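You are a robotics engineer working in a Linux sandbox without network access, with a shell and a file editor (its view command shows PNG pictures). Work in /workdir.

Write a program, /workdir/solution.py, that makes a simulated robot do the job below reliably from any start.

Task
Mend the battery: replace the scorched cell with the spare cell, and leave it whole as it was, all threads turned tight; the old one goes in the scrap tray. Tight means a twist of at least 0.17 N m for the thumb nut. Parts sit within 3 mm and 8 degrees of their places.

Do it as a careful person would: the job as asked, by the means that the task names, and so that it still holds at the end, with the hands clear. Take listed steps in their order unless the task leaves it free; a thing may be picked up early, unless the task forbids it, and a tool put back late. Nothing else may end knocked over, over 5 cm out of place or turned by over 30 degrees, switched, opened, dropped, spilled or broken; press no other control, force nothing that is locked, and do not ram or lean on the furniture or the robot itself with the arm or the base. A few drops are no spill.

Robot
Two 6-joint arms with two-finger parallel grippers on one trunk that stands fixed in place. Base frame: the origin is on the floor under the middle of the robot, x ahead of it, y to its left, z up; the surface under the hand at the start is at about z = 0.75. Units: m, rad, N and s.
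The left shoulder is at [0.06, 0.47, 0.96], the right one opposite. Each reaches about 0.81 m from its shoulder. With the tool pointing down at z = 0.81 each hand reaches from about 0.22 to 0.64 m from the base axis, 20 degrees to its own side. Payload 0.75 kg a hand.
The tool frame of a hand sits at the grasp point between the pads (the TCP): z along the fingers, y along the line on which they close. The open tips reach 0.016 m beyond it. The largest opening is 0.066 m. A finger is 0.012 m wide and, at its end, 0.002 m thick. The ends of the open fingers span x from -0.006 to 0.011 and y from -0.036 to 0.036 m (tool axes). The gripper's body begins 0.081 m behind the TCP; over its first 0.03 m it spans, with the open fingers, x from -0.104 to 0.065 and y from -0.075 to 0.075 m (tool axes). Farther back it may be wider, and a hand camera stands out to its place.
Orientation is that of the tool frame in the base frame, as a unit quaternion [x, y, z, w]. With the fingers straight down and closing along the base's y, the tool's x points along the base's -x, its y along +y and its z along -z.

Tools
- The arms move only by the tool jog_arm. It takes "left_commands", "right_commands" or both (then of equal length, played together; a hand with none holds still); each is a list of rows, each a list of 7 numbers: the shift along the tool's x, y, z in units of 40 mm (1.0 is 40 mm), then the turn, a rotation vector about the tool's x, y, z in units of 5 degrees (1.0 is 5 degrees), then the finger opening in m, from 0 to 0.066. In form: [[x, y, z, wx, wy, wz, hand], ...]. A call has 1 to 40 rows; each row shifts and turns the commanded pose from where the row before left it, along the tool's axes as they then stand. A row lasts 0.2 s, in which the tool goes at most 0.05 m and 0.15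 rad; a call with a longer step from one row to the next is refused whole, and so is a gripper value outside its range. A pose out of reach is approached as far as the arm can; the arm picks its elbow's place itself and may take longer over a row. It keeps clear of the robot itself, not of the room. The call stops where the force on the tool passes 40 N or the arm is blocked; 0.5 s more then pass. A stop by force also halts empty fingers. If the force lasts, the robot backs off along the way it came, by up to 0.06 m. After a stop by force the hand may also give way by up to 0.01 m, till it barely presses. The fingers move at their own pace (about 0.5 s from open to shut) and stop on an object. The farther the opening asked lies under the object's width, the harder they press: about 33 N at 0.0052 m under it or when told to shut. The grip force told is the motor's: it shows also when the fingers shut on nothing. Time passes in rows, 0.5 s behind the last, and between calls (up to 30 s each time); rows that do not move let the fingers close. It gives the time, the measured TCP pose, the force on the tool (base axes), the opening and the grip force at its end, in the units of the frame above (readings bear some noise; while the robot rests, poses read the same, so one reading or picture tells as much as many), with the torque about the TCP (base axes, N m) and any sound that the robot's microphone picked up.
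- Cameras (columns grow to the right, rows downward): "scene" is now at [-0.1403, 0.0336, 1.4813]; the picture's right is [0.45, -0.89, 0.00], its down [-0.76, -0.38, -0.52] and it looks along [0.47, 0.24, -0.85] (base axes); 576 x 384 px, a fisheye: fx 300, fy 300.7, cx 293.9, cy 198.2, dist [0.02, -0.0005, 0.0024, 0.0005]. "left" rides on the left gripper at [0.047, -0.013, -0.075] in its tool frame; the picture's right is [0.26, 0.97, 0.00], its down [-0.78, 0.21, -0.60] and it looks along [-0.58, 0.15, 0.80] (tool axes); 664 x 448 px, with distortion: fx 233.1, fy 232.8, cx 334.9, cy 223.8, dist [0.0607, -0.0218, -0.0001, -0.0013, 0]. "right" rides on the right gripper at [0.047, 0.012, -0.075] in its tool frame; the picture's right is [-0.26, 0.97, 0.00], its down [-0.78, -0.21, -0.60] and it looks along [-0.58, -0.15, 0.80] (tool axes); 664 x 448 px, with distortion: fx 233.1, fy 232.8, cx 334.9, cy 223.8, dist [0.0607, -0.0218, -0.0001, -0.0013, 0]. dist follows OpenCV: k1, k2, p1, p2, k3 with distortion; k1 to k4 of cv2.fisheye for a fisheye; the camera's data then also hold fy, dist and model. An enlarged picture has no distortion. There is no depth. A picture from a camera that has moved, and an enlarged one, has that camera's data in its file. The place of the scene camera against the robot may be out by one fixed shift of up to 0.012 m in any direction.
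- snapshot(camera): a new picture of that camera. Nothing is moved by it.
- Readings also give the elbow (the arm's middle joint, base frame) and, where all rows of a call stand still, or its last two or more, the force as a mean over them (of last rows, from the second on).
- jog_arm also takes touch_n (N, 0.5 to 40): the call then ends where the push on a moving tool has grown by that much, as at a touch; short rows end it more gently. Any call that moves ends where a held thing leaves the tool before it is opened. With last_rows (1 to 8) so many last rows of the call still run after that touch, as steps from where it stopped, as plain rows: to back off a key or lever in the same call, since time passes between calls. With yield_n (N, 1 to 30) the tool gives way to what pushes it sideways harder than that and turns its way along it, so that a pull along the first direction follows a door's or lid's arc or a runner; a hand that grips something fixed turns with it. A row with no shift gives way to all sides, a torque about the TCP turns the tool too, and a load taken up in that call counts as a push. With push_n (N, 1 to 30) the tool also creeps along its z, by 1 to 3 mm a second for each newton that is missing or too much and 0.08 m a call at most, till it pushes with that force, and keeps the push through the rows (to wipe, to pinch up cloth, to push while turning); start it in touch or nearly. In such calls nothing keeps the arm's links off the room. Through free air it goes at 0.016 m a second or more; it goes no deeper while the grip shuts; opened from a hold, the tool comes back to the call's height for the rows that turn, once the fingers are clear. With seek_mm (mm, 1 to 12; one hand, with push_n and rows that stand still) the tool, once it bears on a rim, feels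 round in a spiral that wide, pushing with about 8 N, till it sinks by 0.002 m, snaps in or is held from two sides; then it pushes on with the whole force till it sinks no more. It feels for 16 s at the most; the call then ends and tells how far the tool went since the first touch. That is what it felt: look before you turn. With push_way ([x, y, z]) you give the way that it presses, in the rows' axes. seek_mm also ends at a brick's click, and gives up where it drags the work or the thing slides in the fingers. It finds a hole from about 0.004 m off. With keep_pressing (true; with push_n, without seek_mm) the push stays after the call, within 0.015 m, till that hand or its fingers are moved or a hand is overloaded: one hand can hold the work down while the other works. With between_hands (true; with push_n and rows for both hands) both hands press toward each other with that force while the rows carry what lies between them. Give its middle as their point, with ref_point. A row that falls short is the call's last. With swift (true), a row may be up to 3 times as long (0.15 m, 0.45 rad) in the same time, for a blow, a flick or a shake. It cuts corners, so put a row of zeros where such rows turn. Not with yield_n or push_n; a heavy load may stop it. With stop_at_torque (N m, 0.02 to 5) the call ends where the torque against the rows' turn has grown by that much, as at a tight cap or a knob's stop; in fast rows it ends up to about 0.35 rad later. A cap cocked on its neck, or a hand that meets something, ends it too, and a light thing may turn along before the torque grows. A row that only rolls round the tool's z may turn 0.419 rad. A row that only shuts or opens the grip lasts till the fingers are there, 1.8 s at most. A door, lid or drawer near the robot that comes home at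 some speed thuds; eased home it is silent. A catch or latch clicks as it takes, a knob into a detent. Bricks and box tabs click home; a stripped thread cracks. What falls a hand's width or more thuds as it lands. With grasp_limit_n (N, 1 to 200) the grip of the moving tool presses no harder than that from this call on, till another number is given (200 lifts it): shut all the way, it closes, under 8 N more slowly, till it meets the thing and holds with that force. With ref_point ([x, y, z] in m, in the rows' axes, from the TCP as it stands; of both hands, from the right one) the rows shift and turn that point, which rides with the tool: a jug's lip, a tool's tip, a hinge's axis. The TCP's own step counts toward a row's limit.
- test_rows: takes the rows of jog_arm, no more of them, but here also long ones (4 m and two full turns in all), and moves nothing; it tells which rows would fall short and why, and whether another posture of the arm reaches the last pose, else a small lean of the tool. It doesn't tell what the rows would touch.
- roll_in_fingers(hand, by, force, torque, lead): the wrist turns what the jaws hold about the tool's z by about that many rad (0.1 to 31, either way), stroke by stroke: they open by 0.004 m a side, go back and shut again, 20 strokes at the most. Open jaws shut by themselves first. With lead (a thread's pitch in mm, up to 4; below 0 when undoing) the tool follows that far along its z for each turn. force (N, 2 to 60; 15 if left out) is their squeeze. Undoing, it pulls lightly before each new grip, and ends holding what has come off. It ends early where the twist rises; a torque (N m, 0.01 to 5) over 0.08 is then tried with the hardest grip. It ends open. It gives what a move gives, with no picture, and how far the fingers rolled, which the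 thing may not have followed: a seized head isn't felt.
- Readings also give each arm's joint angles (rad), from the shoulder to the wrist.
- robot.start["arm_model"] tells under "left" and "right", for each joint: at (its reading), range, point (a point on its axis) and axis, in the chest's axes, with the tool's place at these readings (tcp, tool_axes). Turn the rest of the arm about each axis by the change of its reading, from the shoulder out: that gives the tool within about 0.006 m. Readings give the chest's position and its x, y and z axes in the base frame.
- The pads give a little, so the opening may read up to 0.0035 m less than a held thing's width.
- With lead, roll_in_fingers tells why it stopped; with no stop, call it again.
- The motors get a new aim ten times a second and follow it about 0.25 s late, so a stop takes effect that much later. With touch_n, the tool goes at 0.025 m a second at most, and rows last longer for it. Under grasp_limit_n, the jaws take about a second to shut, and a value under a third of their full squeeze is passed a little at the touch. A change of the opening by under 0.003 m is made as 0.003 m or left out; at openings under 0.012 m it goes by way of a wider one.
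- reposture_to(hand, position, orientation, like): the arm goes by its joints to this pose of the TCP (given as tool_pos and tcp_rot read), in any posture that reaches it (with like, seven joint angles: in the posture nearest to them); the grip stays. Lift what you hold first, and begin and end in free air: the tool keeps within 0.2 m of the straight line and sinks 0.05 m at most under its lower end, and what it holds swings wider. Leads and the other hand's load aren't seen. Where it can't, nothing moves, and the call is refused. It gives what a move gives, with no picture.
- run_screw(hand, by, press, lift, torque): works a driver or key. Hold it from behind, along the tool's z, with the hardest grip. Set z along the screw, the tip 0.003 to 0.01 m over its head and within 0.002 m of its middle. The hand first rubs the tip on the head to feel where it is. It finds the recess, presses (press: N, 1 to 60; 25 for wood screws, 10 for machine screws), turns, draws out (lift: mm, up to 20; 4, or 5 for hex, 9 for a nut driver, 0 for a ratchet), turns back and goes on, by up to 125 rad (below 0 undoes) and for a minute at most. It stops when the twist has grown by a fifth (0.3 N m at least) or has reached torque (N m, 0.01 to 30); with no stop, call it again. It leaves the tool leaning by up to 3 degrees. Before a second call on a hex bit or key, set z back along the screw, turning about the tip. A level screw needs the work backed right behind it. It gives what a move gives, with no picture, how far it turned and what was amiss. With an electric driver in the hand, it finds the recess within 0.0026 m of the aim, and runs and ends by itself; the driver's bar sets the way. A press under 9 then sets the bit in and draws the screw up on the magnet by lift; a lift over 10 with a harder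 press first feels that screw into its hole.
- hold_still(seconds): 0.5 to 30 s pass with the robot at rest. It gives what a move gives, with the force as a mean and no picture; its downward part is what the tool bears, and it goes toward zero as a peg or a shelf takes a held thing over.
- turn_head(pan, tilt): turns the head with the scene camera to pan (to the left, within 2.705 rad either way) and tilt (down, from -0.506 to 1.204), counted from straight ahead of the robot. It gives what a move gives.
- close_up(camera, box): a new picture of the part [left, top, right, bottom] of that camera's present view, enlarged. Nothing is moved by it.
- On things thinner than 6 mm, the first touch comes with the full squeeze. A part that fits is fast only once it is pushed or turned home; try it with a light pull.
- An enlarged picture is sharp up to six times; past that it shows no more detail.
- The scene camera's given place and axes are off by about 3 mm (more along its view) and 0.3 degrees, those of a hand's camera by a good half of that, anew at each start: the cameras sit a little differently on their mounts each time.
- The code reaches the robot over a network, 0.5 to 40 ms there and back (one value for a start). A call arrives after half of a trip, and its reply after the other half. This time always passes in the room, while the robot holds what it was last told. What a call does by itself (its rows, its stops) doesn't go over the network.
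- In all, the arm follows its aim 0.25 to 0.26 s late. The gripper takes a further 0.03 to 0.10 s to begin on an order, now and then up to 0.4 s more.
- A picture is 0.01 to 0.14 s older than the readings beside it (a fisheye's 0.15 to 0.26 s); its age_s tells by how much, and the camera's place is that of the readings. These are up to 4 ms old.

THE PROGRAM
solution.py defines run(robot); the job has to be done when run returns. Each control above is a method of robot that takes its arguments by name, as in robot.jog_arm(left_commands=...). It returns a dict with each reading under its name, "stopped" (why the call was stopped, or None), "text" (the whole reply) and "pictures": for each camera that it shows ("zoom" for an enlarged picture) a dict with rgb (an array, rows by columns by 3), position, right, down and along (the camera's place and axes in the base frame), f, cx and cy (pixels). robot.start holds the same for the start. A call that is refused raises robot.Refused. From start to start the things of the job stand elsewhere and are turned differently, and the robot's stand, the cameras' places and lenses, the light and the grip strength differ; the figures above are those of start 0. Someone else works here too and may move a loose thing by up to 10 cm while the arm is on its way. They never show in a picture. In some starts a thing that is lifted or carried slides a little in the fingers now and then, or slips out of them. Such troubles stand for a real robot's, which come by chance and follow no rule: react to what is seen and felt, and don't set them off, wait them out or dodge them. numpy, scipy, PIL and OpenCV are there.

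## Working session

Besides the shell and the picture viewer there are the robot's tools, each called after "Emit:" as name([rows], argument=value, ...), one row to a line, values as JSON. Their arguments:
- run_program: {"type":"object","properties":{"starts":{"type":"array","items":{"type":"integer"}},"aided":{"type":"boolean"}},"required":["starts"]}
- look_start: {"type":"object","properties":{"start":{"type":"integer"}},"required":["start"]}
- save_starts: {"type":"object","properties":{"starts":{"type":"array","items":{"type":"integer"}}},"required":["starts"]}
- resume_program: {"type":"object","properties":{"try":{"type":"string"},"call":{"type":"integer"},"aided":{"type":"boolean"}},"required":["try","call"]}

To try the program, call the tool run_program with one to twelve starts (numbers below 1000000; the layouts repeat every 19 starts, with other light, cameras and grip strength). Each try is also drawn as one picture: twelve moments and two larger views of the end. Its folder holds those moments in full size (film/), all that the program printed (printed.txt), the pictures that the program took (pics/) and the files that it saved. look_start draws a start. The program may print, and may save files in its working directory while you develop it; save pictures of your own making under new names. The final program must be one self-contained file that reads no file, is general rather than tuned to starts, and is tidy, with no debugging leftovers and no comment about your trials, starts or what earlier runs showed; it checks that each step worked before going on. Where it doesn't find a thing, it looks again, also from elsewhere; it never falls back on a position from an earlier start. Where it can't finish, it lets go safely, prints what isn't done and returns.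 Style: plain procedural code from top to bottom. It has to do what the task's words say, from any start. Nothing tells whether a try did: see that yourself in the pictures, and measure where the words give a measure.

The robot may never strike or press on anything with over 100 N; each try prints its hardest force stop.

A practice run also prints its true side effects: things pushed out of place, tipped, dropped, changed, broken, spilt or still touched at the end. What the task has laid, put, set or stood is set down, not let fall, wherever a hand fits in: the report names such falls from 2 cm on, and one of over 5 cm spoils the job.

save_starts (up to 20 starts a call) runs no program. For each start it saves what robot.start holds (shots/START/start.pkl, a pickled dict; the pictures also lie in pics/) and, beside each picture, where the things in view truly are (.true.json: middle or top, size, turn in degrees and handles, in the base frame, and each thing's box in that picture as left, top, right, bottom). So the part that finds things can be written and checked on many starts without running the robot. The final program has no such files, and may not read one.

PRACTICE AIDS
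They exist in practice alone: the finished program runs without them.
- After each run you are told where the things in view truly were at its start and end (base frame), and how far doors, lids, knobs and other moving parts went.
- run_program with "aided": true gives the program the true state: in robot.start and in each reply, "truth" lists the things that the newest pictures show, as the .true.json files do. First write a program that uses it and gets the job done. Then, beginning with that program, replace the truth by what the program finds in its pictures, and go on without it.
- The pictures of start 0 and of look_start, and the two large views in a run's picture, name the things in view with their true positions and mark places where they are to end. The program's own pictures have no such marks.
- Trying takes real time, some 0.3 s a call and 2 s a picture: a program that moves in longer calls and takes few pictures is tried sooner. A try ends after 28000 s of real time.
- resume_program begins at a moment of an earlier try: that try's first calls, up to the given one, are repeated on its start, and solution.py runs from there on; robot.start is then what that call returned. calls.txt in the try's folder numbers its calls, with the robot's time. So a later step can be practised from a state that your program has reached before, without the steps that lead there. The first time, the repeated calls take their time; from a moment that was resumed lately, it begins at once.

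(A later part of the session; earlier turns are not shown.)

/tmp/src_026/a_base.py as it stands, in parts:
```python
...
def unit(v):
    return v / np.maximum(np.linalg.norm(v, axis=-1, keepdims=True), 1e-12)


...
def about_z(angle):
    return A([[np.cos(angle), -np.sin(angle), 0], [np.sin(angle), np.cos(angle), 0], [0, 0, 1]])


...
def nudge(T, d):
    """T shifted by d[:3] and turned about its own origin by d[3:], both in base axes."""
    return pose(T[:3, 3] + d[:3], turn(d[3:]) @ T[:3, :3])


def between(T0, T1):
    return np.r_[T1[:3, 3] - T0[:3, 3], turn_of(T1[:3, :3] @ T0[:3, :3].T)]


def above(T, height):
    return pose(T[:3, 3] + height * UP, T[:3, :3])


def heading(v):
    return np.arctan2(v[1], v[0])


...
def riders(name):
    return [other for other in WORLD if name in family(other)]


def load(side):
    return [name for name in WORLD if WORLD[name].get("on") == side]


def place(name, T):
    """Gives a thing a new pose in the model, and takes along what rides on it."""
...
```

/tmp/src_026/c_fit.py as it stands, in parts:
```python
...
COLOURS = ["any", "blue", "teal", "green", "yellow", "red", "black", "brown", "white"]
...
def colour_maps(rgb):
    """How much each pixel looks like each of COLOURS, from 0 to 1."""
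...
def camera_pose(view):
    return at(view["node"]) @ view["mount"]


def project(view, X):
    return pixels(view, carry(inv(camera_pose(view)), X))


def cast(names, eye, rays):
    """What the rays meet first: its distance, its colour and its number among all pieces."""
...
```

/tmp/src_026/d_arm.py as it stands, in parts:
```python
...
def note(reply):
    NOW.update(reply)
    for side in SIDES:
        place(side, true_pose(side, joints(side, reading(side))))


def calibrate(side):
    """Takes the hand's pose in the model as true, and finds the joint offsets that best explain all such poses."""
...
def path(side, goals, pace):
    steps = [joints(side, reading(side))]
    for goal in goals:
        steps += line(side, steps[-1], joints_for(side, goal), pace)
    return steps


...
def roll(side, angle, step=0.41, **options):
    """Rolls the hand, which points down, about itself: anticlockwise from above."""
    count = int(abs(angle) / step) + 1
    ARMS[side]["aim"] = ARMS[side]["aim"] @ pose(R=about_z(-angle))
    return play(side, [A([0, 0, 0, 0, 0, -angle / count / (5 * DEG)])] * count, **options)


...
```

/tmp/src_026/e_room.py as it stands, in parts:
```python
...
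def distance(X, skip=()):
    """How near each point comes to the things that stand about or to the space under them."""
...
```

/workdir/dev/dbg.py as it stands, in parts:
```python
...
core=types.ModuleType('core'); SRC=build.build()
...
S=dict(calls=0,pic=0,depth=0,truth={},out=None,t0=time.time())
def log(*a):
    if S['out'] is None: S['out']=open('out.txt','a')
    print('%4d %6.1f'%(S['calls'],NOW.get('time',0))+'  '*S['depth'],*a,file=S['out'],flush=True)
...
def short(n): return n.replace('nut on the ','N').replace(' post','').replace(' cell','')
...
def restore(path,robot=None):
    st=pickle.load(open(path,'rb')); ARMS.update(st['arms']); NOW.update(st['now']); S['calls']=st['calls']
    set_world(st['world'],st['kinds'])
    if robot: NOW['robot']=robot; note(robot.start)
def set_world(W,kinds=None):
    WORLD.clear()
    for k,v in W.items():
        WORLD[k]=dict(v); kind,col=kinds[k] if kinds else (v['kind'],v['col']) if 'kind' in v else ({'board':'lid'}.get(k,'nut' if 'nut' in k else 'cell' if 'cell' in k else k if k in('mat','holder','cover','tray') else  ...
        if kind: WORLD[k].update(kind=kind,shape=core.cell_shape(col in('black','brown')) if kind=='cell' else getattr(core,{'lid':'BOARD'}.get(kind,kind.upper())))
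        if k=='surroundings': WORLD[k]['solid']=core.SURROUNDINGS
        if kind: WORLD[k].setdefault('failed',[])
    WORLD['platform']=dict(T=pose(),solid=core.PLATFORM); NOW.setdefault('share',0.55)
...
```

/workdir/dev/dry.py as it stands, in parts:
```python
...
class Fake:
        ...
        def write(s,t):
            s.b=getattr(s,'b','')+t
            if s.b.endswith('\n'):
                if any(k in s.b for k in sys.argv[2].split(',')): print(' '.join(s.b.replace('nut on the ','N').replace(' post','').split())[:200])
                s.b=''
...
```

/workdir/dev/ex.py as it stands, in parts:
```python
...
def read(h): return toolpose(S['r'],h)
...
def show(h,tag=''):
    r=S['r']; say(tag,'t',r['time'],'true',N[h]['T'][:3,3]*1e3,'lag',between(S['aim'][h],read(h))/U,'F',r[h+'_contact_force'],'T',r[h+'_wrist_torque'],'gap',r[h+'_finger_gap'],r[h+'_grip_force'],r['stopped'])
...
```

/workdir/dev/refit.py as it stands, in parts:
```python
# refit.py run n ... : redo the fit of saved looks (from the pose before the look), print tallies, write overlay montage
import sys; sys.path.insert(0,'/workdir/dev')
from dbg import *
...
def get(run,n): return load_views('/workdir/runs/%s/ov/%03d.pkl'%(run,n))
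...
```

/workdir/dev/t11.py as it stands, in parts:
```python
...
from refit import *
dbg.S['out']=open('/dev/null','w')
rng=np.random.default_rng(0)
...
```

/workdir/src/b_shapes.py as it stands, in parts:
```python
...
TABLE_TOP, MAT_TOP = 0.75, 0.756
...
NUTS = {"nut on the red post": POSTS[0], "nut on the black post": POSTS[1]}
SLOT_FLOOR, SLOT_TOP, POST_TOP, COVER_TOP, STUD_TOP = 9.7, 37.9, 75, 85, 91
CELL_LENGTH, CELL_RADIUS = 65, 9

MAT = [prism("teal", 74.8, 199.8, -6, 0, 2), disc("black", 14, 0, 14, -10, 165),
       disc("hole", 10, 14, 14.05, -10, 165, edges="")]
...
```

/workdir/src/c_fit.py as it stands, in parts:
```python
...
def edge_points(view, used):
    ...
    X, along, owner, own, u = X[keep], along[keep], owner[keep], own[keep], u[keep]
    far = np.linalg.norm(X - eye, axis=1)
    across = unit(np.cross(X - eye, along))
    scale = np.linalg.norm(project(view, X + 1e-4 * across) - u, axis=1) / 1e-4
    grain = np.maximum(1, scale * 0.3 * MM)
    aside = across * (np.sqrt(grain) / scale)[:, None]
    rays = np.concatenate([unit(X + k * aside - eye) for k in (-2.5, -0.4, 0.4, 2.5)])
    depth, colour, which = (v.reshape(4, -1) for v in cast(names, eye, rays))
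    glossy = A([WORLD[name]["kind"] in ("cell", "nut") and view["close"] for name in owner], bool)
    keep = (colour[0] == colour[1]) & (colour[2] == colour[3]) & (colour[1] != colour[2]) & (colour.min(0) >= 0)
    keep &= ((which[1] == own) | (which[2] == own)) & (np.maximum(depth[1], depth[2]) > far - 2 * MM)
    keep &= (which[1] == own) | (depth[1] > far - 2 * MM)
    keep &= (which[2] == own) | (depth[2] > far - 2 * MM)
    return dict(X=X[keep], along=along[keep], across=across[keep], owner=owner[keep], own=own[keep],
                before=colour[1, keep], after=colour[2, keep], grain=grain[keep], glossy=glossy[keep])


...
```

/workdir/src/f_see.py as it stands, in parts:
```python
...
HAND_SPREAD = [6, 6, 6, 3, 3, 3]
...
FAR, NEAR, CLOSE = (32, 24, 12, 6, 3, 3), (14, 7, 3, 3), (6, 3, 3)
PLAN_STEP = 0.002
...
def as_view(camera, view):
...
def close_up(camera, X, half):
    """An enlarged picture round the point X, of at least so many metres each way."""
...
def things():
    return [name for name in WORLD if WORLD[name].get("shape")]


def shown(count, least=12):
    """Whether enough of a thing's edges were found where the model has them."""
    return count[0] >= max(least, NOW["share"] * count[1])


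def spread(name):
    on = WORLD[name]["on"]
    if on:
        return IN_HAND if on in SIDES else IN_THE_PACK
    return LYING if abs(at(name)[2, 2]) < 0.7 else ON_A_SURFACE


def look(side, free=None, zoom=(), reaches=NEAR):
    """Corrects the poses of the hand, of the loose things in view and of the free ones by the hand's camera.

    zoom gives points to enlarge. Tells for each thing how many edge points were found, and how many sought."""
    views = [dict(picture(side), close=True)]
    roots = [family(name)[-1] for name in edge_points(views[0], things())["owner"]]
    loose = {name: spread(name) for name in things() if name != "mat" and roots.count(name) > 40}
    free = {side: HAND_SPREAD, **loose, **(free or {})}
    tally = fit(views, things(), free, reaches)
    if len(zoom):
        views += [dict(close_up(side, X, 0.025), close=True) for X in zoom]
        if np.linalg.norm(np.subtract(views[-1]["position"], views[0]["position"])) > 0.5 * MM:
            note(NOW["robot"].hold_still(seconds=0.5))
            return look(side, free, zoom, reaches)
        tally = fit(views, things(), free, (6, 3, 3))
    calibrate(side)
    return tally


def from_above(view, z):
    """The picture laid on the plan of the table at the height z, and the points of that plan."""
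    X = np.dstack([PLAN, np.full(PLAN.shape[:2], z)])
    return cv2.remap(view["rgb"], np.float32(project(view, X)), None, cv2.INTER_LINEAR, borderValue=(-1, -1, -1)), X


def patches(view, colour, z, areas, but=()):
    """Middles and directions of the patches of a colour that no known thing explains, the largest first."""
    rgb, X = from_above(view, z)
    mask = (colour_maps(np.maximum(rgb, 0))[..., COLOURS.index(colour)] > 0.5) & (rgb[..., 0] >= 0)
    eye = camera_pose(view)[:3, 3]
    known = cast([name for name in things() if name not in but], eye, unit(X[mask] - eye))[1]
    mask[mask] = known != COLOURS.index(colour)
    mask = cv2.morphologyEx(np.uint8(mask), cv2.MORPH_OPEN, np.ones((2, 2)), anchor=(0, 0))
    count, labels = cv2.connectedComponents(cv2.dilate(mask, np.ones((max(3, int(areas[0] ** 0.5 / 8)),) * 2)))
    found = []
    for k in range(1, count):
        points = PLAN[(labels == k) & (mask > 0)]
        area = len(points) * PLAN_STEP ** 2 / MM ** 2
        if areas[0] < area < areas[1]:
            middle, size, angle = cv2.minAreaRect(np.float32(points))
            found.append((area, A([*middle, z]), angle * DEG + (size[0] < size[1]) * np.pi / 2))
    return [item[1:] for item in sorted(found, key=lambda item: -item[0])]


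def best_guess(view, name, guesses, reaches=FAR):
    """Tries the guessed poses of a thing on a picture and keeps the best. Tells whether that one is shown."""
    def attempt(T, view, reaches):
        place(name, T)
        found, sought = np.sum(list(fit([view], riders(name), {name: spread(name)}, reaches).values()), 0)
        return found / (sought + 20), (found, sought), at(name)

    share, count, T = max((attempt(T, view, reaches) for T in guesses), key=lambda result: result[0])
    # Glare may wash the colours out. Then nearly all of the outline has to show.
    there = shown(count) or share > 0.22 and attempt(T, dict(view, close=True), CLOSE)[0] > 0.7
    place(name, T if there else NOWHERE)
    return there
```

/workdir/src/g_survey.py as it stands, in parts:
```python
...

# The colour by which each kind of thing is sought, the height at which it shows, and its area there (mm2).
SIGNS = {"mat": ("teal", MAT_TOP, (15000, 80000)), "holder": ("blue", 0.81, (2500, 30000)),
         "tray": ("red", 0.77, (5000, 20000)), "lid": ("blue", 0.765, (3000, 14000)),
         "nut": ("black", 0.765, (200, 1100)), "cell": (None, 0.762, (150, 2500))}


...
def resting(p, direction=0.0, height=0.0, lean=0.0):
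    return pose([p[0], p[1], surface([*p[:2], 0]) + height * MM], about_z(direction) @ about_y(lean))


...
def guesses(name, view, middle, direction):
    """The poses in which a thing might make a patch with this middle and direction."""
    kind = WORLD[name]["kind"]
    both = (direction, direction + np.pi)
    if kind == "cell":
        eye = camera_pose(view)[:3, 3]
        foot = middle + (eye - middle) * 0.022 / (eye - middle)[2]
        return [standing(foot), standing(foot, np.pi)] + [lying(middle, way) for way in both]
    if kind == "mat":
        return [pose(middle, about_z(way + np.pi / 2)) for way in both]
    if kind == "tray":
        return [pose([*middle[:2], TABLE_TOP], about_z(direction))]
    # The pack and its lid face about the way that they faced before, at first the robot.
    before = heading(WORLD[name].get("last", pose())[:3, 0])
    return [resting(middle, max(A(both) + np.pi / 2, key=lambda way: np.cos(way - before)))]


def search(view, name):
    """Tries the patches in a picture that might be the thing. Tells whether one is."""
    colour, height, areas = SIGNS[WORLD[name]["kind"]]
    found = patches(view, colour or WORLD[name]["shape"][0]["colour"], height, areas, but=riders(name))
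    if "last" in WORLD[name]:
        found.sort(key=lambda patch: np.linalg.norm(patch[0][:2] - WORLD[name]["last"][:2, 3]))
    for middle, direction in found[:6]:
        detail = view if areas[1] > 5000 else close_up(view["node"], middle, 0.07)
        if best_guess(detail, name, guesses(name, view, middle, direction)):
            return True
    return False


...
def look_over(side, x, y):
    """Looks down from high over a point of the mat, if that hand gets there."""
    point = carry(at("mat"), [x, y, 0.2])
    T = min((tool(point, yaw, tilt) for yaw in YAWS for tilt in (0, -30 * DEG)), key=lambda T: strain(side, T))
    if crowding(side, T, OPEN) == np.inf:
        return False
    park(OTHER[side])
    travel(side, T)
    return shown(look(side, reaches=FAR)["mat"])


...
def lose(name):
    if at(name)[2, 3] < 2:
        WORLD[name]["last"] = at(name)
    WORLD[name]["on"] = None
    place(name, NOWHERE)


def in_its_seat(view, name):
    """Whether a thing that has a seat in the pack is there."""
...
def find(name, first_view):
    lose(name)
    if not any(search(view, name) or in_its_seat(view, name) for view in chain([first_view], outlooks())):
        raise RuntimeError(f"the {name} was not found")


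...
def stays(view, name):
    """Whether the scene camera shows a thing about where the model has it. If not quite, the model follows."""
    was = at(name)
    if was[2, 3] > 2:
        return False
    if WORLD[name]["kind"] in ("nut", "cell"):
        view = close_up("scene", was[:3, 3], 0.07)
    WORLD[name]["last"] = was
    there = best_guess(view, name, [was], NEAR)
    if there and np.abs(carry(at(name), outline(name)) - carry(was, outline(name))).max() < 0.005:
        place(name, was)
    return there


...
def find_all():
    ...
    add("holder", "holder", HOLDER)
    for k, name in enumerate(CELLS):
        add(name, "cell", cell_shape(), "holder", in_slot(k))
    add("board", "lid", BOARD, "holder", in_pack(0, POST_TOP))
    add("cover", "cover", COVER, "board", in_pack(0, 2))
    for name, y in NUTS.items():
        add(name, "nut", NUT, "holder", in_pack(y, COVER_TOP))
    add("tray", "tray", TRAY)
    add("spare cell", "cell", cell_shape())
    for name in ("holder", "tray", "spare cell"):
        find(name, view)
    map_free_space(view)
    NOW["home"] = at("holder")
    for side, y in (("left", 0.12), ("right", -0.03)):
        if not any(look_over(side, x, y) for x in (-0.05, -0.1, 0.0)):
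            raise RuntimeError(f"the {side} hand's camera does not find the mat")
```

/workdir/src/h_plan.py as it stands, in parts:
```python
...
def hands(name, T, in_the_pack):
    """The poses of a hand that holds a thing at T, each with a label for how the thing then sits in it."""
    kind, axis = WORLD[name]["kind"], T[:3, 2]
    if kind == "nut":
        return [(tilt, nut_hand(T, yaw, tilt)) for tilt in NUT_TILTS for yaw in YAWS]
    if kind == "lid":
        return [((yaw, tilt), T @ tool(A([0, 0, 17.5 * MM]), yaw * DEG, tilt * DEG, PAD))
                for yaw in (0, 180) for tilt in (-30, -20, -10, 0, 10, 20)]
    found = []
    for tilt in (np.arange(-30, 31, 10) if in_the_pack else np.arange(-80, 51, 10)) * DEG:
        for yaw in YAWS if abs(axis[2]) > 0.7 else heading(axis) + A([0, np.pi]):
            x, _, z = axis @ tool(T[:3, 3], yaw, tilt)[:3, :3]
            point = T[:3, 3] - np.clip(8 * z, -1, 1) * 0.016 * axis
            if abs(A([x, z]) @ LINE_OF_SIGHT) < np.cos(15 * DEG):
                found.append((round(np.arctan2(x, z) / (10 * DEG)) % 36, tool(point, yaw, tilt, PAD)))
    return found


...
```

View /workdir/pics/m.png

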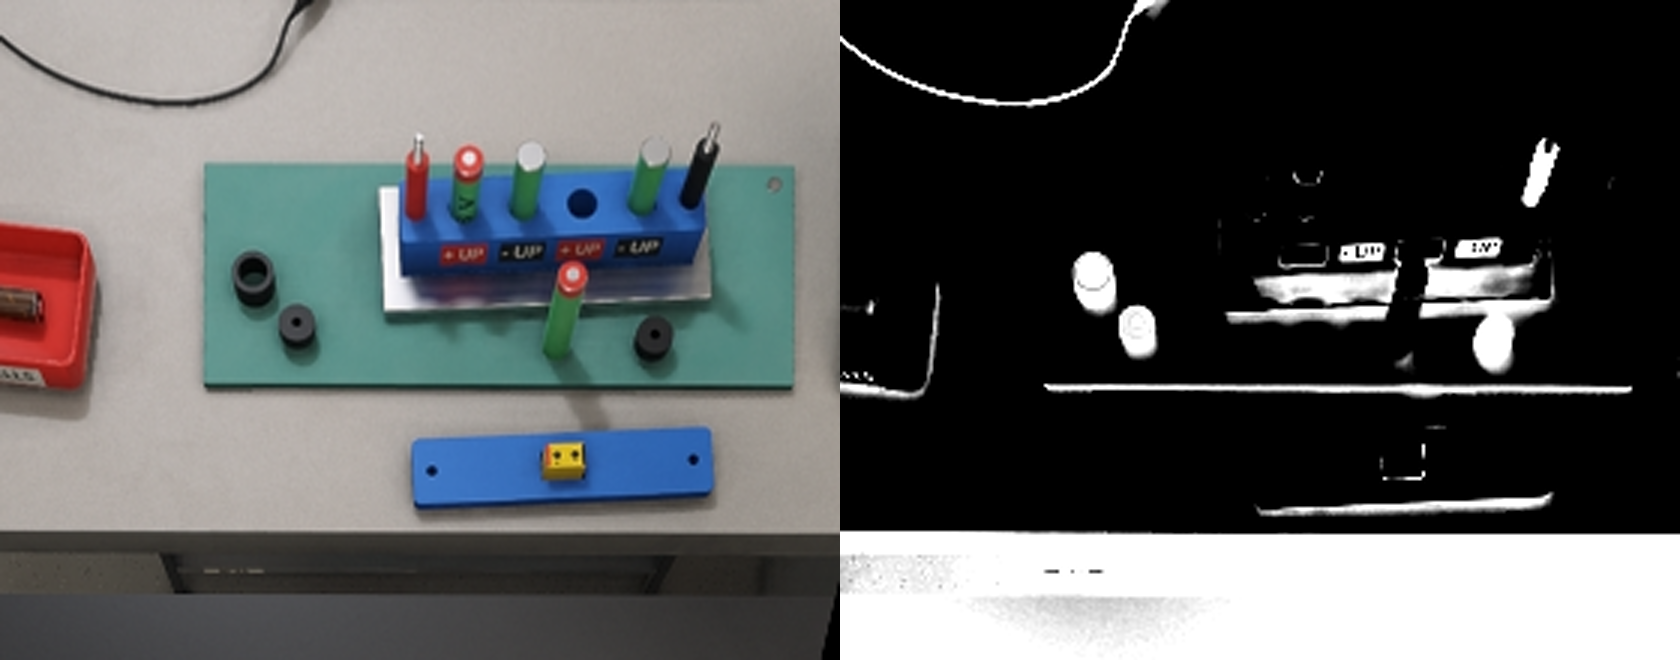

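```bash
cd /workdir && ls runs/027_start48/pics | wc -l; ls runs/027_start48/pics | grep -v "left\|right" | head -30; ls runs/027_start48/pics | tail -5; cat runs/027_start48/pics/$(ls runs/027_start48/pics | grep zoom.json | head -1); grep -n "scene" runs/027_start48/calls.txt | head -20; du -sh runs; df -h /workdir | tail -1
```

```text
558
000_scene.json
000_scene.png
005_scene.json
005_scene.png
006_scene.json
006_scene.png
007_zoom.json
007_zoom.png
008_zoom.json
008_zoom.png
023_zoom.json
023_zoom.png
032_zoom.json
032_zoom.png
037_zoom.json
037_zoom.png
044_zoom.json
044_zoom.png
049_zoom.json
049_zoom.png
056_zoom.json
056_zoom.png
061_zoom.json
061_zoom.png
064_zoom.json
064_zoom.png
073_zoom.json
073_zoom.png
078_zoom.json
078_zoom.png
590_zoom.png
591_zoom.json
591_zoom.png
593_left.json
593_left.png
{"position": [-0.1272, 0.0001, 1.4867], "right": [0.0008, -1.0, 0.0], "down": [-0.8124, -0.0007, -0.5832], "along": [0.5832, 0.0005, -0.8124], "f": 668.7, "cx": 312.3, "cy": 308.9, "age_s": 0.196}13G	runs
/dev/vda        252G   14G   68G  18% /
```

```bash
cd /workdir && python - <<'E'
def sub(f,a,b):
    s=open('src/'+f).read(); assert s.count(a)==1,(f,a,s.count(a)); open('src/'+f,'w').write(s.replace(a,b))
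sub('f_see.py','def patches(view, colour, z, areas, but=()):','def patches(view, colour, z, areas, width, but):')
sub('f_see.py','''    mask[mask] = known != COLOURS.index(colour)
    mask = cv2.morphologyEx(np.uint8(mask), cv2.MORPH_OPEN, np.ones((2, 2)), anchor=(0, 0))
''','''    mask[mask] = ~np.isin(known, (COLOURS.index(colour), -1))
    mask = np.uint8(cv2.blur(np.float32(mask), (round(width * MM / PLAN_STEP),) * 2) > 0.65)
''')
sub('g_survey.py','''# The colour by which each kind of thing is sought, the height at which it shows, and its area there (mm2).
SIGNS = {"mat": ("teal", MAT_TOP, (15000, 80000)), "holder": ("blue", 0.81, (2500, 30000)),
         "tray": ("red", 0.77, (5000, 20000)), "lid": ("blue", 0.765, (3000, 14000)),
         "nut": ("black", 0.765, (200, 1100)), "cell": (None, 0.762, (150, 2500))}
''','''# How each kind of thing is sought: its colour, the height at which that shows, the area of its patch (mm2),
# and the width (mm) under which a streak of that colour is no part of it.
SIGNS = {"mat": ("teal", MAT_TOP, (15000, 80000), 6), "holder": ("blue", 0.81, (2500, 30000), 6),
         "tray": ("red", 0.77, (5000, 20000), 6), "lid": ("blue", 0.765, (3000, 14000), 6),
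         "nut": ("black", 0.765, (80, 1100), 18), "cell": (None, 0.762, (120, 2500), 6)}
''')
sub('g_survey.py','''    colour, height, areas = SIGNS[WORLD[name]["kind"]]
    found = patches(view, colour or WORLD[name]["shape"][0]["colour"], height, areas, but=riders(name))
''','''    colour, height, areas, width = SIGNS[WORLD[name]["kind"]]
    found = patches(view, colour or WORLD[name]["shape"][0]["colour"], height, areas, width, riders(name))
''')
sub('g_survey.py','search(view, name) or in_its_seat(view, name) for','in_its_seat(view, name) or search(view, name) for')
E
cat > dev/t12.py <<'E'
# patch finding on the overview taken for find_scorched (nuts and lid on the table)
import sys,glob,json,os; sys.path.insert(0,'/workdir/dev')
from refit import *
dbg.S['out']=open('/dev/null','w')
for run in sorted(glob.glob('/workdir/runs/02[67]_*')):
    if not os.path.exists(run+'/cp_find_scorched.pkl'): continue
    NOW.clear(); restore(run+'/cp_find_scorched.pkl')
    js=[f for f in sorted(glob.glob(run+'/pics/*_zoom.json'))]
    ov=[f for f in js if json.load(open(f))['position'][2]>1.3 and json.load(open(f))['f']<1000 and int(os.path.basename(f)[:3])>100]
    f=ov[0]; v=json.load(open(f)); v['rgb']=cv2.imread(f[:-4]+'png')[...,::-1]
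    v=core.as_view('scene',v); out=[]
    for name in [*NUTS,'board','spare cell','tray','holder','mat']:
        if WORLD[name]['on']: continue
        T=at(name); colour,z,areas,width=core.SIGNS[WORLD[name]['kind']]
        place(name,NOWHERE)
        P=core.patches(v,colour or 'green',z,areas,width,riders(name))
        place(name,T)
        D=[np.linalg.norm(p[0][:2]-T[:2,3])/MM for p in P]
        out.append('%s %d/%d:%.0f'%(short(name),np.argmin(D)+1,len(D),min(D)) if D else short(name)+' NONE')
    print(run[-11:],*out,sep='  ')
E
OMP_NUM_THREADS=1 python dev/t12.py
```

```text
026_start39  Nred 11/18:1  Nblack 11/18:2  board 1/1:9  spare 1/1:7  tray 1/1:2  holder 1/1:19  mat 1/1:1
026_start41  Nred 6/11:0  Nblack 6/11:2  board 1/1:7  spare 1/1:6  tray 1/1:2  holder 1/1:24  mat 1/1:3
026_start42  Nred 10/12:164  Nblack 6/13:2  board 1/1:10  spare 1/1:6  tray 1/1:1  holder 1/1:22  mat 1/1:3
026_start44  Nred 1/5:1  Nblack 2/5:1  board 1/1:9  spare 1/1:6  tray 1/1:2  holder 1/1:22  mat 1/1:2
026_start45  Nred 4/6:1  Nblack 3/6:6  board 1/1:3  spare 1/1:2  tray 1/1:1  holder 1/1:25  mat 1/1:2
026_start47  Nred 7/9:2  Nblack 7/9:4  board 1/1:8  spare 1/1:9  tray 1/1:2  holder 1/1:25  mat 1/1:4
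026_start48  Nred 4/7:1  Nblack 4/6:10  board 1/1:8  spare 1/1:8  tray 1/1:1  holder 1/1:26  mat 1/1:4
026_start49  Nred 6/9:1  Nblack 6/8:226  board 1/1:4  spare 1/1:12  tray 1/1:2  holder 1/1:23  mat 1/1:1
026_start50  Nred 2/4:3  Nblack 3/3:112  board 1/1:13  spare 1/1:7  tray 1/1:1  holder 1/1:23  mat 1/1:3
026_start53  Nred 4/8:1  Nblack 4/7:117  board 1/1:11  spare 1/1:1  tray 1/1:1  holder 1/1:22  mat 1/1:3
026_start55  Nred 1/4:21  Nblack 3/5:3  board 1/1:4  spare 1/1:7  tray 1/1:6  holder 1/1:24  mat 1/1:1
027_start38  Nred 2/5:318  Nblack 4/6:5  board 1/1:4  spare 1/1:7  tray 1/1:4  holder 1/1:22  mat 1/1:1
027_start41  Nred 7/12:0  Nblack 5/12:5  board 1/1:3  spare 1/1:9  tray 1/1:2  holder 1/1:21  mat 1/1:1
027_start44  Nred 2/4:1  Nblack 1/4:7  board 1/1:6  spare 1/1:7  tray 1/1:2  holder 1/1:20  mat 1/1:1
027_start48  Nred 4/7:1  Nblack 4/6:112  board 1/1:8  spare 1/1:7  tray 1/1:1  holder 1/1:26  mat 1/1:4
027_start59  Nred 2/6:0  Nblack 2/6:3  board 1/1:6  spare 1/1:18  tray 1/1:4  holder 1/1:26  mat 1/1:2
027_start62  Nred 7/9:0  Nblack 5/9:3  board 1/1:3  spare 1/1:15  tray 1/1:3  holder 1/1:23  mat 1/1:1
027_start65  Nred 7/8:1  Nblack 7/8:2  board 1/1:19  spare 1/1:6  tray 1/1:2  holder 1/1:22  mat 1/1:1
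027_start70  Nred 2/9:1  Nblack 2/9:7  board 1/1:2  spare 1/1:12  tray 1/1:1  holder 1/1:20  mat 1/1:0
027_start71  Nred 8/13:2  Nblack 5/13:6  board 1/1:4  spare 1/1:10  tray 1/1:0  holder 1/1:22  mat 1/1:1
027_start73  Nred 6/10:6  Nblack 6/10:7  board 1/1:9  spare 1/1:10  tray 1/1:1  holder 1/1:29  mat 1/1:4
027_start75  Nred 1/1:142  Nblack 1/1:115  board 1/1:4  spare 1/1:10  tray 1/1:2  holder 1/1:23  mat 1/1:1
```

```bash
cd /workdir && cat > dev/t13.py <<'E'
import sys,glob,json,os; sys.path.insert(0,'/workdir/dev')
from refit import *
dbg.S['out']=open('/dev/null','w')
def dark_spots(view,z,but):
    rgb,X=from_above(view,z)
    level=np.log(np.maximum(rgb,0).max(-1)+10)
    inner=cv2.blur(level,(7,7))
    ring=np.sort([np.roll(cv2.blur(level,(3,3)),np.int32(np.round(about_z(a)[:2,0]*10)),(0,1)) for a in YAWS],0)[5]
    contrast=ring-inner
    peaks=(contrast==cv2.dilate(contrast,np.ones((11,11))))&(contrast>0.15)
    eye=camera_pose(view)[:3,3]
    known=cast([n for n in things() if n not in but],eye,unit(X[peaks]-eye))[1]
    ok=~np.isin(known,(COLOURS.index('black'),-1))
    o=np.argsort(-contrast[peaks][ok])
    return X[peaks][ok][o],contrast[peaks][ok][o]
for run in sorted(glob.glob('/workdir/runs/02[67]_*')):
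    if not os.path.exists(run+'/cp_find_scorched.pkl'): continue
    NOW.clear(); restore(run+'/cp_find_scorched.pkl')
    js=[f for f in sorted(glob.glob(run+'/pics/*_zoom.json'))]
    ov=[f for f in js if json.load(open(f))['position'][2]>1.3 and json.load(open(f))['f']<1000 and int(os.path.basename(f)[:3])>100]
    f=ov[0]; v=json.load(open(f)); v['rgb']=cv2.imread(f[:-4]+'png')[...,::-1]
    v=core.as_view('scene',v); out=[]
    for name in NUTS:
        T=at(name); place(name,NOWHERE)
        P,c=dark_spots(v,0.765,[name]); place(name,T)
        D=np.linalg.norm(P[:,:2]-T[:2,3],axis=1)/MM; k=np.argmin(D)
        out.append('%s %2d/%2d: %2.0f mm c %.2f near %d'%(short(name),k+1,len(D),D[k],c[k],np.sum(D<200)))
    print(run[-11:],*out,sep='  ')
E
OMP_NUM_THREADS=1 python dev/t13.py
```

```text
026_start39  Nred  5/95:  8 mm c 0.92 near 32  Nblack  5/95:  1 mm c 0.96 near 22
026_start41  Nred  4/80:  8 mm c 0.88 near 22  Nblack  4/80:  8 mm c 0.96 near 17
026_start42  Nred  5/79:  9 mm c 0.81 near 25  Nblack  4/79:  8 mm c 0.92 near 21
026_start44  Nred  3/95:  4 mm c 0.88 near 17  Nblack  3/95:  2 mm c 0.95 near 19
026_start45  Nred  3/94:  8 mm c 0.95 near 30  Nblack  2/94:  8 mm c 1.05 near 20
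026_start47  Nred  5/67:  9 mm c 0.86 near 25  Nblack  4/67: 11 mm c 0.89 near 13
026_start48  Nred  6/88:  3 mm c 0.74 near 25  Nblack  4/88:  5 mm c 0.91 near 24
026_start49  Nred  4/96:  7 mm c 0.95 near 32  Nblack  2/96:  6 mm c 1.13 near 20
026_start50  Nred  5/84:  4 mm c 0.78 near 23  Nblack  3/84: 10 mm c 0.96 near 22
026_start53  Nred  5/84:  7 mm c 0.76 near 20  Nblack  2/84: 10 mm c 1.03 near 21
026_start55  Nred  3/82:  2 mm c 0.80 near 23  Nblack  2/82:  7 mm c 0.94 near 17
027_start38  Nred  3/87:  9 mm c 0.94 near 19  Nblack  2/87:  9 mm c 1.01 near 26
027_start41  Nred  4/90:  8 mm c 0.90 near 30  Nblack  4/90:  5 mm c 0.91 near 23
027_start44  Nred  3/96:  3 mm c 0.93 near 18  Nblack  2/96:  5 mm c 1.05 near 21
027_start48  Nred  4/87: 10 mm c 0.90 near 24  Nblack  3/87: 13 mm c 1.02 near 21
027_start59  Nred  4/87: 10 mm c 0.86 near 33  Nblack  2/87: 11 mm c 1.04 near 23
027_start62  Nred  5/82:  6 mm c 0.85 near 28  Nblack  2/82:  6 mm c 0.99 near 19
027_start65  Nred  5/73:  7 mm c 0.88 near 19  Nblack  1/73:  3 mm c 1.17 near 13
027_start70  Nred  4/88:  6 mm c 0.86 near 27  Nblack  4/88:  7 mm c 0.84 near 26
027_start71  Nred  2/89:  4 mm c 1.12 near 25  Nblack  4/89:  6 mm c 0.95 near 23
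027_start73  Nred  2/80:  9 mm c 1.03 near 18  Nblack  2/80: 12 mm c 1.07 near 23
027_start75  Nred  6/82:  7 mm c 0.60 near 21  Nblack  4/82:  8 mm c 0.91 near 20
```

```bash
cd /workdir && python - <<'E'
def sub(f,a,b):
    s=open('src/'+f).read(); assert s.count(a)==1,(f,a,s.count(a)); open('src/'+f,'w').write(s.replace(a,b))
s=open('src/f_see.py').read()
i=s.index('def patches('); j=s.index('    count, labels = cv2.connectedComponents')
s=s[:i]+'''def unexplained(view, X, colour):
    """Whether the model has nothing of this colour where the picture shows the points."""
    eye = camera_pose(view)[:3, 3]
    return ~np.isin(cast(things(), eye, unit(X - eye))[1], (COLOURS.index(colour), -1))


def dark_spots(view, z):
    """The points at the height z that are far darker than nearly all round them, for no known reason."""
    rgb, X = from_above(view, z)
    level = cv2.blur(np.log(np.where(rgb < 0, 0, rgb).max(-1) + 10), (7, 7))
    ring = [np.roll(level, np.int32(12 * about_z(angle)[:2, 0]), (0, 1)) for angle in YAWS]
    contrast = np.percentile(ring, 20, axis=0) - level
    X = X[(contrast > 0.4) & (contrast == cv2.dilate(contrast, np.ones((11, 11))))]
    return [(point, 0) for point in X[unexplained(view, X, "black")]]


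def patches(view, colour, z, areas):
    """Middles and directions of the patches of a colour that no known thing explains, the largest first."""
    rgb, X = from_above(view, z)
    mask = (colour_maps(np.maximum(rgb, 0))[..., COLOURS.index(colour)] > 0.5) & (rgb[..., 0] >= 0)
    mask[mask] = unexplained(view, X[mask], colour)
    mask = cv2.morphologyEx(np.uint8(mask), cv2.MORPH_OPEN, np.ones((2, 2)), anchor=(0, 0))
'''+s[j:]
open('src/f_see.py','w').write(s)
sub('g_survey.py','''# How each kind of thing is sought: its colour, the height at which that shows, the area of its patch (mm2),
# and the width (mm) under which a streak of that colour is no part of it.
SIGNS = {"mat": ("teal", MAT_TOP, (15000, 80000), 6), "holder": ("blue", 0.81, (2500, 30000), 6),
         "tray": ("red", 0.77, (5000, 20000), 6), "lid": ("blue", 0.765, (3000, 14000), 6),
         "nut": ("black", 0.765, (80, 1100), 18), "cell": (None, 0.762, (120, 2500), 6)}
''','''# The colour by which each kind of thing is sought, the height at which it shows, and its area there (mm2).
SIGNS = {"mat": ("teal", MAT_TOP, (15000, 80000)), "holder": ("blue", 0.81, (2500, 30000)),
         "tray": ("red", 0.77, (5000, 20000)), "lid": ("blue", 0.765, (3000, 14000)),
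         "nut": ("black", 0.765, None), "cell": (None, 0.762, (150, 2500))}
''')
sub('g_survey.py','''    colour, height, areas, width = SIGNS[WORLD[name]["kind"]]
    found = patches(view, colour or WORLD[name]["shape"][0]["colour"], height, areas, width, riders(name))
''','''    colour, height, areas = SIGNS[WORLD[name]["kind"]]
    colour = colour or WORLD[name]["shape"][0]["colour"]
    found = patches(view, colour, height, areas) if areas else dark_spots(view, height)
''')
sub('g_survey.py','''    for middle, direction in found[:6]:
        detail = view if areas[1] > 5000 else close_up(view["node"], middle, 0.07)
''','''    for middle, direction in found[:8]:
        detail = close_up(view["node"], middle, 0.07) if WORLD[name]["kind"] in SMALL else view
''')
sub('g_survey.py','''    if kind == "mat":
''','''    if kind == "nut":
        return [resting(middle + 0.008 * about_z(angle)[:, 0]) for angle in YAWS[::6]]
    if kind == "mat":
''')
sub('g_survey.py','if WORLD[name]["kind"] in ("nut", "cell"):','if WORLD[name]["kind"] in SMALL:')
sub('c_fit.py','WORLD[name]["kind"] in ("cell", "nut") and','WORLD[name]["kind"] in SMALL and')
sub('b_shapes.py','''CELL_LENGTH, CELL_RADIUS = 65, 9
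''','''CELL_LENGTH, CELL_RADIUS = 65, 9
SMALL = ("cell", "nut")  # the kinds of things that are small and glossy
''')
E
cat > dev/t12.py <<'E'
# searching on the overview taken for find_scorched (nuts and lid on the table)
import sys,glob,json,os; sys.path.insert(0,'/workdir/dev')
from refit import *
dbg.S['out']=open('/dev/null','w'); dbg.keep=lambda *a:0
rng=np.random.default_rng(1)
for run in sorted(glob.glob('/workdir/runs/02[67]_*'))[int(sys.argv[1])::2]:
    if not os.path.exists(run+'/cp_find_scorched.pkl'): continue
    NOW.clear(); restore(run+'/cp_find_scorched.pkl')
    js=[f for f in sorted(glob.glob(run+'/pics/*_zoom.json'))]
    ov=[f for f in js if json.load(open(f))['position'][2]>1.3 and json.load(open(f))['f']<1000 and int(os.path.basename(f)[:3])>100]
    f=ov[0]; v=json.load(open(f)); v['rgb']=cv2.imread(f[:-4]+'png')[...,::-1]
    v=core.as_view('scene',v); out=[]; cnt=[0]
    def cu(cam,X,half):
        cnt[0]+=1; u=project(v,X); k=3.5; M=np.float32([[k,0,222-k*u[0]],[0,k,222-k*u[1]]])
        return dict(v,rgb=cv2.warpAffine(v['rgb'],M,(445,445),flags=cv2.INTER_CUBIC),f=v['f']*k,cx=222+k*(v['cx']-u[0]),cy=222+k*(v['cy']-u[1]))
    core.close_up=cu
    for name in [*NUTS,'board','spare cell','tray']:
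        if WORLD[name]['on']: continue
        T=at(name); core.lose(name); WORLD[name]['last']=nudge(T,np.r_[0.1*about_z(rng.uniform(0,7))[:,0],0,0,0]); cnt[0]=0
        s=core.in_its_seat(v,name); r=s or core.search(v,name)
        out.append('%s %s%s n%d %.0f'%(short(name),'SEAT ' if s else '','ok' if r else 'NO',cnt[0],np.linalg.norm((at(name)-T)[:3,3])/MM if r else -1)); WORLD[name]['on']=None; place(name,T)
    print(run[-11:],*out,sep='  ')
E
export OMP_NUM_THREADS=1; python dev/t12.py 0 > /tmp/a & python dev/t12.py 1 > /tmp/b; wait; cat /tmp/a /tmp/b
```

```text
026_start41  Nred ok n1 1  Nblack ok n2 3  board ok n0 3  spare ok n1 1  tray ok n0 0
026_start44  Nred ok n1 1  Nblack ok n3 0  board ok n0 4  spare ok n1 11  tray ok n0 0
026_start47  Nred ok n2 1  Nblack ok n1 3  board ok n0 4  spare NO n1 -1  tray ok n0 0
026_start49  Nred ok n1 2  Nblack ok n1 3  board ok n0 2  spare ok n1 3  tray ok n0 0
026_start53  Nred ok n4 0  Nblack ok n1 3  board ok n0 5  spare ok n1 3  tray ok n0 0
027_start38  Nred ok n1 2  Nblack ok n1 3  board ok n0 2  spare NO n1 -1  tray ok n0 6
027_start44  Nred ok n1 2  Nblack ok n3 3  board ok n0 0  spare NO n1 -1  tray ok n0 0
027_start59  Nred ok n2 2  Nblack ok n2 1  board ok n0 2  spare NO n1 -1  tray ok n0 5
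027_start65  Nred ok n1 1  Nblack ok n1 2  board ok n1 0  spare ok n1 2  tray ok n0 0
027_start71  Nred ok n1 2  Nblack ok n1 3  board ok n0 2  spare ok n1 2  tray ok n0 0
026_start39  Nred ok n1 1  Nblack ok n4 3  board ok n0 2  spare ok n1 3  tray ok n0 0
026_start42  Nred ok n1 1  Nblack ok n3 2  board ok n0 4  spare NO n1 -1  tray ok n0 0
026_start45  Nred ok n3 1  Nblack ok n2 2  board ok n0 2  spare NO n1 -1  tray ok n0 0
026_start48  Nred ok n1 3  Nblack ok n3 4  board ok n0 4  spare NO n1 -1  tray ok n0 0
026_start50  Nred ok n3 0  Nblack ok n1 3  board ok n0 6  spare NO n1 -1  tray ok n0 0
026_start55  Nred ok n1 3  Nblack ok n1 2  board ok n0 2  spare NO n1 -1  tray ok n0 3
027_start41  Nred ok n1 1  Nblack ok n3 2  board ok n0 2  spare NO n1 -1  tray ok n0 0
027_start48  Nred ok n2 135  Nblack ok n3 4  board ok n0 5  spare NO n1 -1  tray ok n0 0
027_start62  Nred ok n1 2  Nblack ok n1 4  board ok n0 3  spare NO n1 -1  tray ok n0 4
027_start70  Nred ok n1 3  Nblack ok n1 3  board ok n0 3  spare ok n1 2  tray ok n0 2
027_start73  Nred ok n1 1  Nblack ok n2 4  board ok n0 3  spare NO n1 -1  tray ok n0 0
027_start75  Nred ok n2 2  Nblack ok n2 2  board ok n0 2  spare ok n1 1  tray ok n0 0core_used.py:336: RuntimeWarning: invalid value encountered in log
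core_used.py:336: RuntimeWarning: invalid value encountered in log
```

```bash
cd /workdir && python - <<'E'
def sub(f,a,b):
    s=open('src/'+f).read(); assert s.count(a)==1,(f,a,s.count(a)); open('src/'+f,'w').write(s.replace(a,b))
sub('g_survey.py','''        detail = close_up(view["node"], middle, 0.07) if WORLD[name]["kind"] in SMALL else view
        if best_guess(detail, name, guesses(name, view, middle, direction)):
            return True
    return False
''','''        detail = close_up(view["node"], middle, 0.07) if small else view
        if best_guess(detail, name, guesses(name, view, middle, direction)) and not (small and inside_another(name)):
            return True
        place(name, NOWHERE)
    return False
''')
sub('g_survey.py','''    colour = colour or WORLD[name]["shape"][0]["colour"]
''','''    colour, small = colour or WORLD[name]["shape"][0]["colour"], WORLD[name]["kind"] in SMALL
''')
sub('g_survey.py','''def search(view, name):''','''def inside_another(name):
    return distance(above(at(name), 0.006)[None, :3, 3], set(WORLD) - set(things()) | {name})[0] < 0.003


def search(view, name):''')
s=open('src/f_see.py').read()
i=s.index('    share, count, T = max((attempt'); j=s.index('    place(name, T if there')
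s=s[:i]+'''    share, count, T = max((attempt(T, view, reaches) for T in guesses), key=lambda result: result[0])
    there = shown(count, 30)
    if not there and share > 0.22:
        # Glare may wash the colours out. Then nearly all of the outline has to show.
        _, (found, sought), T = attempt(T, dict(view, close=True), CLOSE)
        there = found >= max(30, 0.8 * sought)
'''+s[j:]
i=s.index('    loose = {name: spread(name) for name in things() if name != "mat"'); j=s.index('    calibrate(side)\n    return tally')
s=s[:i]+'''    loose = {name: at(name) for name in things() if name not in ("mat", *free) and roots.count(name) > 40}
    # Small things would catch on the wrong edges while the hand's own pose is still rough.
    large = {name: spread(name) for name in loose if WORLD[name]["kind"] not in SMALL}
    fit(views, things(), {side: HAND_SPREAD, **large, **free}, reaches)
    views += [dict(close_up(side, X, 0.025), close=True) for X in zoom]
    if np.linalg.norm(np.subtract(views[-1]["position"], views[0]["position"])) > 0.5 * MM:
        note(NOW["robot"].hold_still(seconds=0.5))
        return look(side, free, zoom, reaches)
    tally = fit(views, things(), {side: HAND_SPREAD, **{name: spread(name) for name in loose}, **free}, CLOSE)
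    for name, T in loose.items():
        if WORLD[name]["kind"] in SMALL and not shown(tally[name]):
            place(name, T)
'''+s[j:]
s=s.replace('def look(side, free=None, zoom=(), reaches=NEAR):','def look(side, free, zoom=(), reaches=NEAR):')
open('src/f_see.py','w').write(s)
sub('g_survey.py','look(side, reaches=FAR)','look(side, {}, reaches=FAR)')
s=open('dev/t12.py').read().replace("rgb=cv2.warpAffine(v['rgb'],M,(445,445),flags=cv2.INTER_CUBIC)","rgb=np.maximum(cv2.warpAffine(v['rgb'],M,(445,445),flags=cv2.INTER_CUBIC),0)")
open('dev/t12.py','w').write(s)
E
cat > dev/t14.py <<'E'
import sys,glob,re; sys.path.insert(0,'/workdir/dev')
from refit import *
dbg.S['out']=open('/dev/null','w'); dbg.keep=lambda *a:0
for run in sorted(glob.glob('/workdir/runs/02[67]_*')):
    r=run.split('/')[-1]; d=get(r,3); set_world(d['world']); v=d['views'][0]; name='spare cell'; T=at(name)
    C=camera_pose(v); ray=C[:3,:3]@[(v['rgb'].shape[1]/2-v['cx'])/v['f'],(v['rgb'].shape[0]/2-v['cy'])/v['f'],1]; m=C[:3,3]+ray*(0.762-C[2,3])/ray[2]
    place(name,NOWHERE); ok=core.best_guess(v,name,core.guesses(name,v,m,heading(T[:3,2])))
    print(r,ok,core.inside_another(name),np.round(between(T,at(name))[:3]/MM,1),'%.2f'%(T[:3,2]@at(name)[:3,2]),end=' | ')
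E
export OMP_NUM_THREADS=1; python dev/t14.py & python dev/t12.py 1 | grep -v "Nred ok n. [0-9]  Nblack ok n. [0-9] "; wait
```

```text
026_start38 True False [  316.7   108.5 -8211.5] 1.00 | 026_start39 True False [ 0.  0. -0.] 1.00 | 026_start41 True False [-0.  0. -0.] 1.00 | 026_start42 True False [ 0.  0. -0.] 1.00 | 026_start44 True False [-0. -0. -0.] 1.00 | 026_start45 True False [ 0.5  0.1 -0.5] 1.00 | 026_start47 True False [ 0. -0. -0.] 1.00 | 026_start48 True False [ 0.1  0.  -0.1] 1.00 | 026_start49 True False [ 0.  0. -0.] 1.00 | 026_start50 True False [ 0.1  0.  -0.1] 1.00 | 026_start53 True False [ 0.1 -0.  -0.2] 1.00 | 026_start55 True False [ 0.  0. -0.] 1.00 | 027_start38 True False [ 0.2 -0.1  0. ] 1.00 | 027_start41 True False [ 0. -0. -0.] 1.00 | 027_start44 True False [-0. -0. -0.] 1.00 | 027_start48 True False [-0.5 -0.1  0.4] 1.00 | 027_start59 True False [ 0.  0. -0.] 1.00 | 027_start62 True False [ 0.  0. -0.] 1.00 | 027_start65 True False [ 0.  0. -0.] 1.00 | 027_start70 True False [-0. -0.  0.] 1.00 | 027_start71 True False [ 0.  0. -0.] 1.00 | 027_start73 True False [ 0.  0. -0.] 1.00 | 027_start74 True False [ 0. -0. -0.] 1.00 | 027_start75 True False [-0. -0.  0.] 1.00 | 
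```

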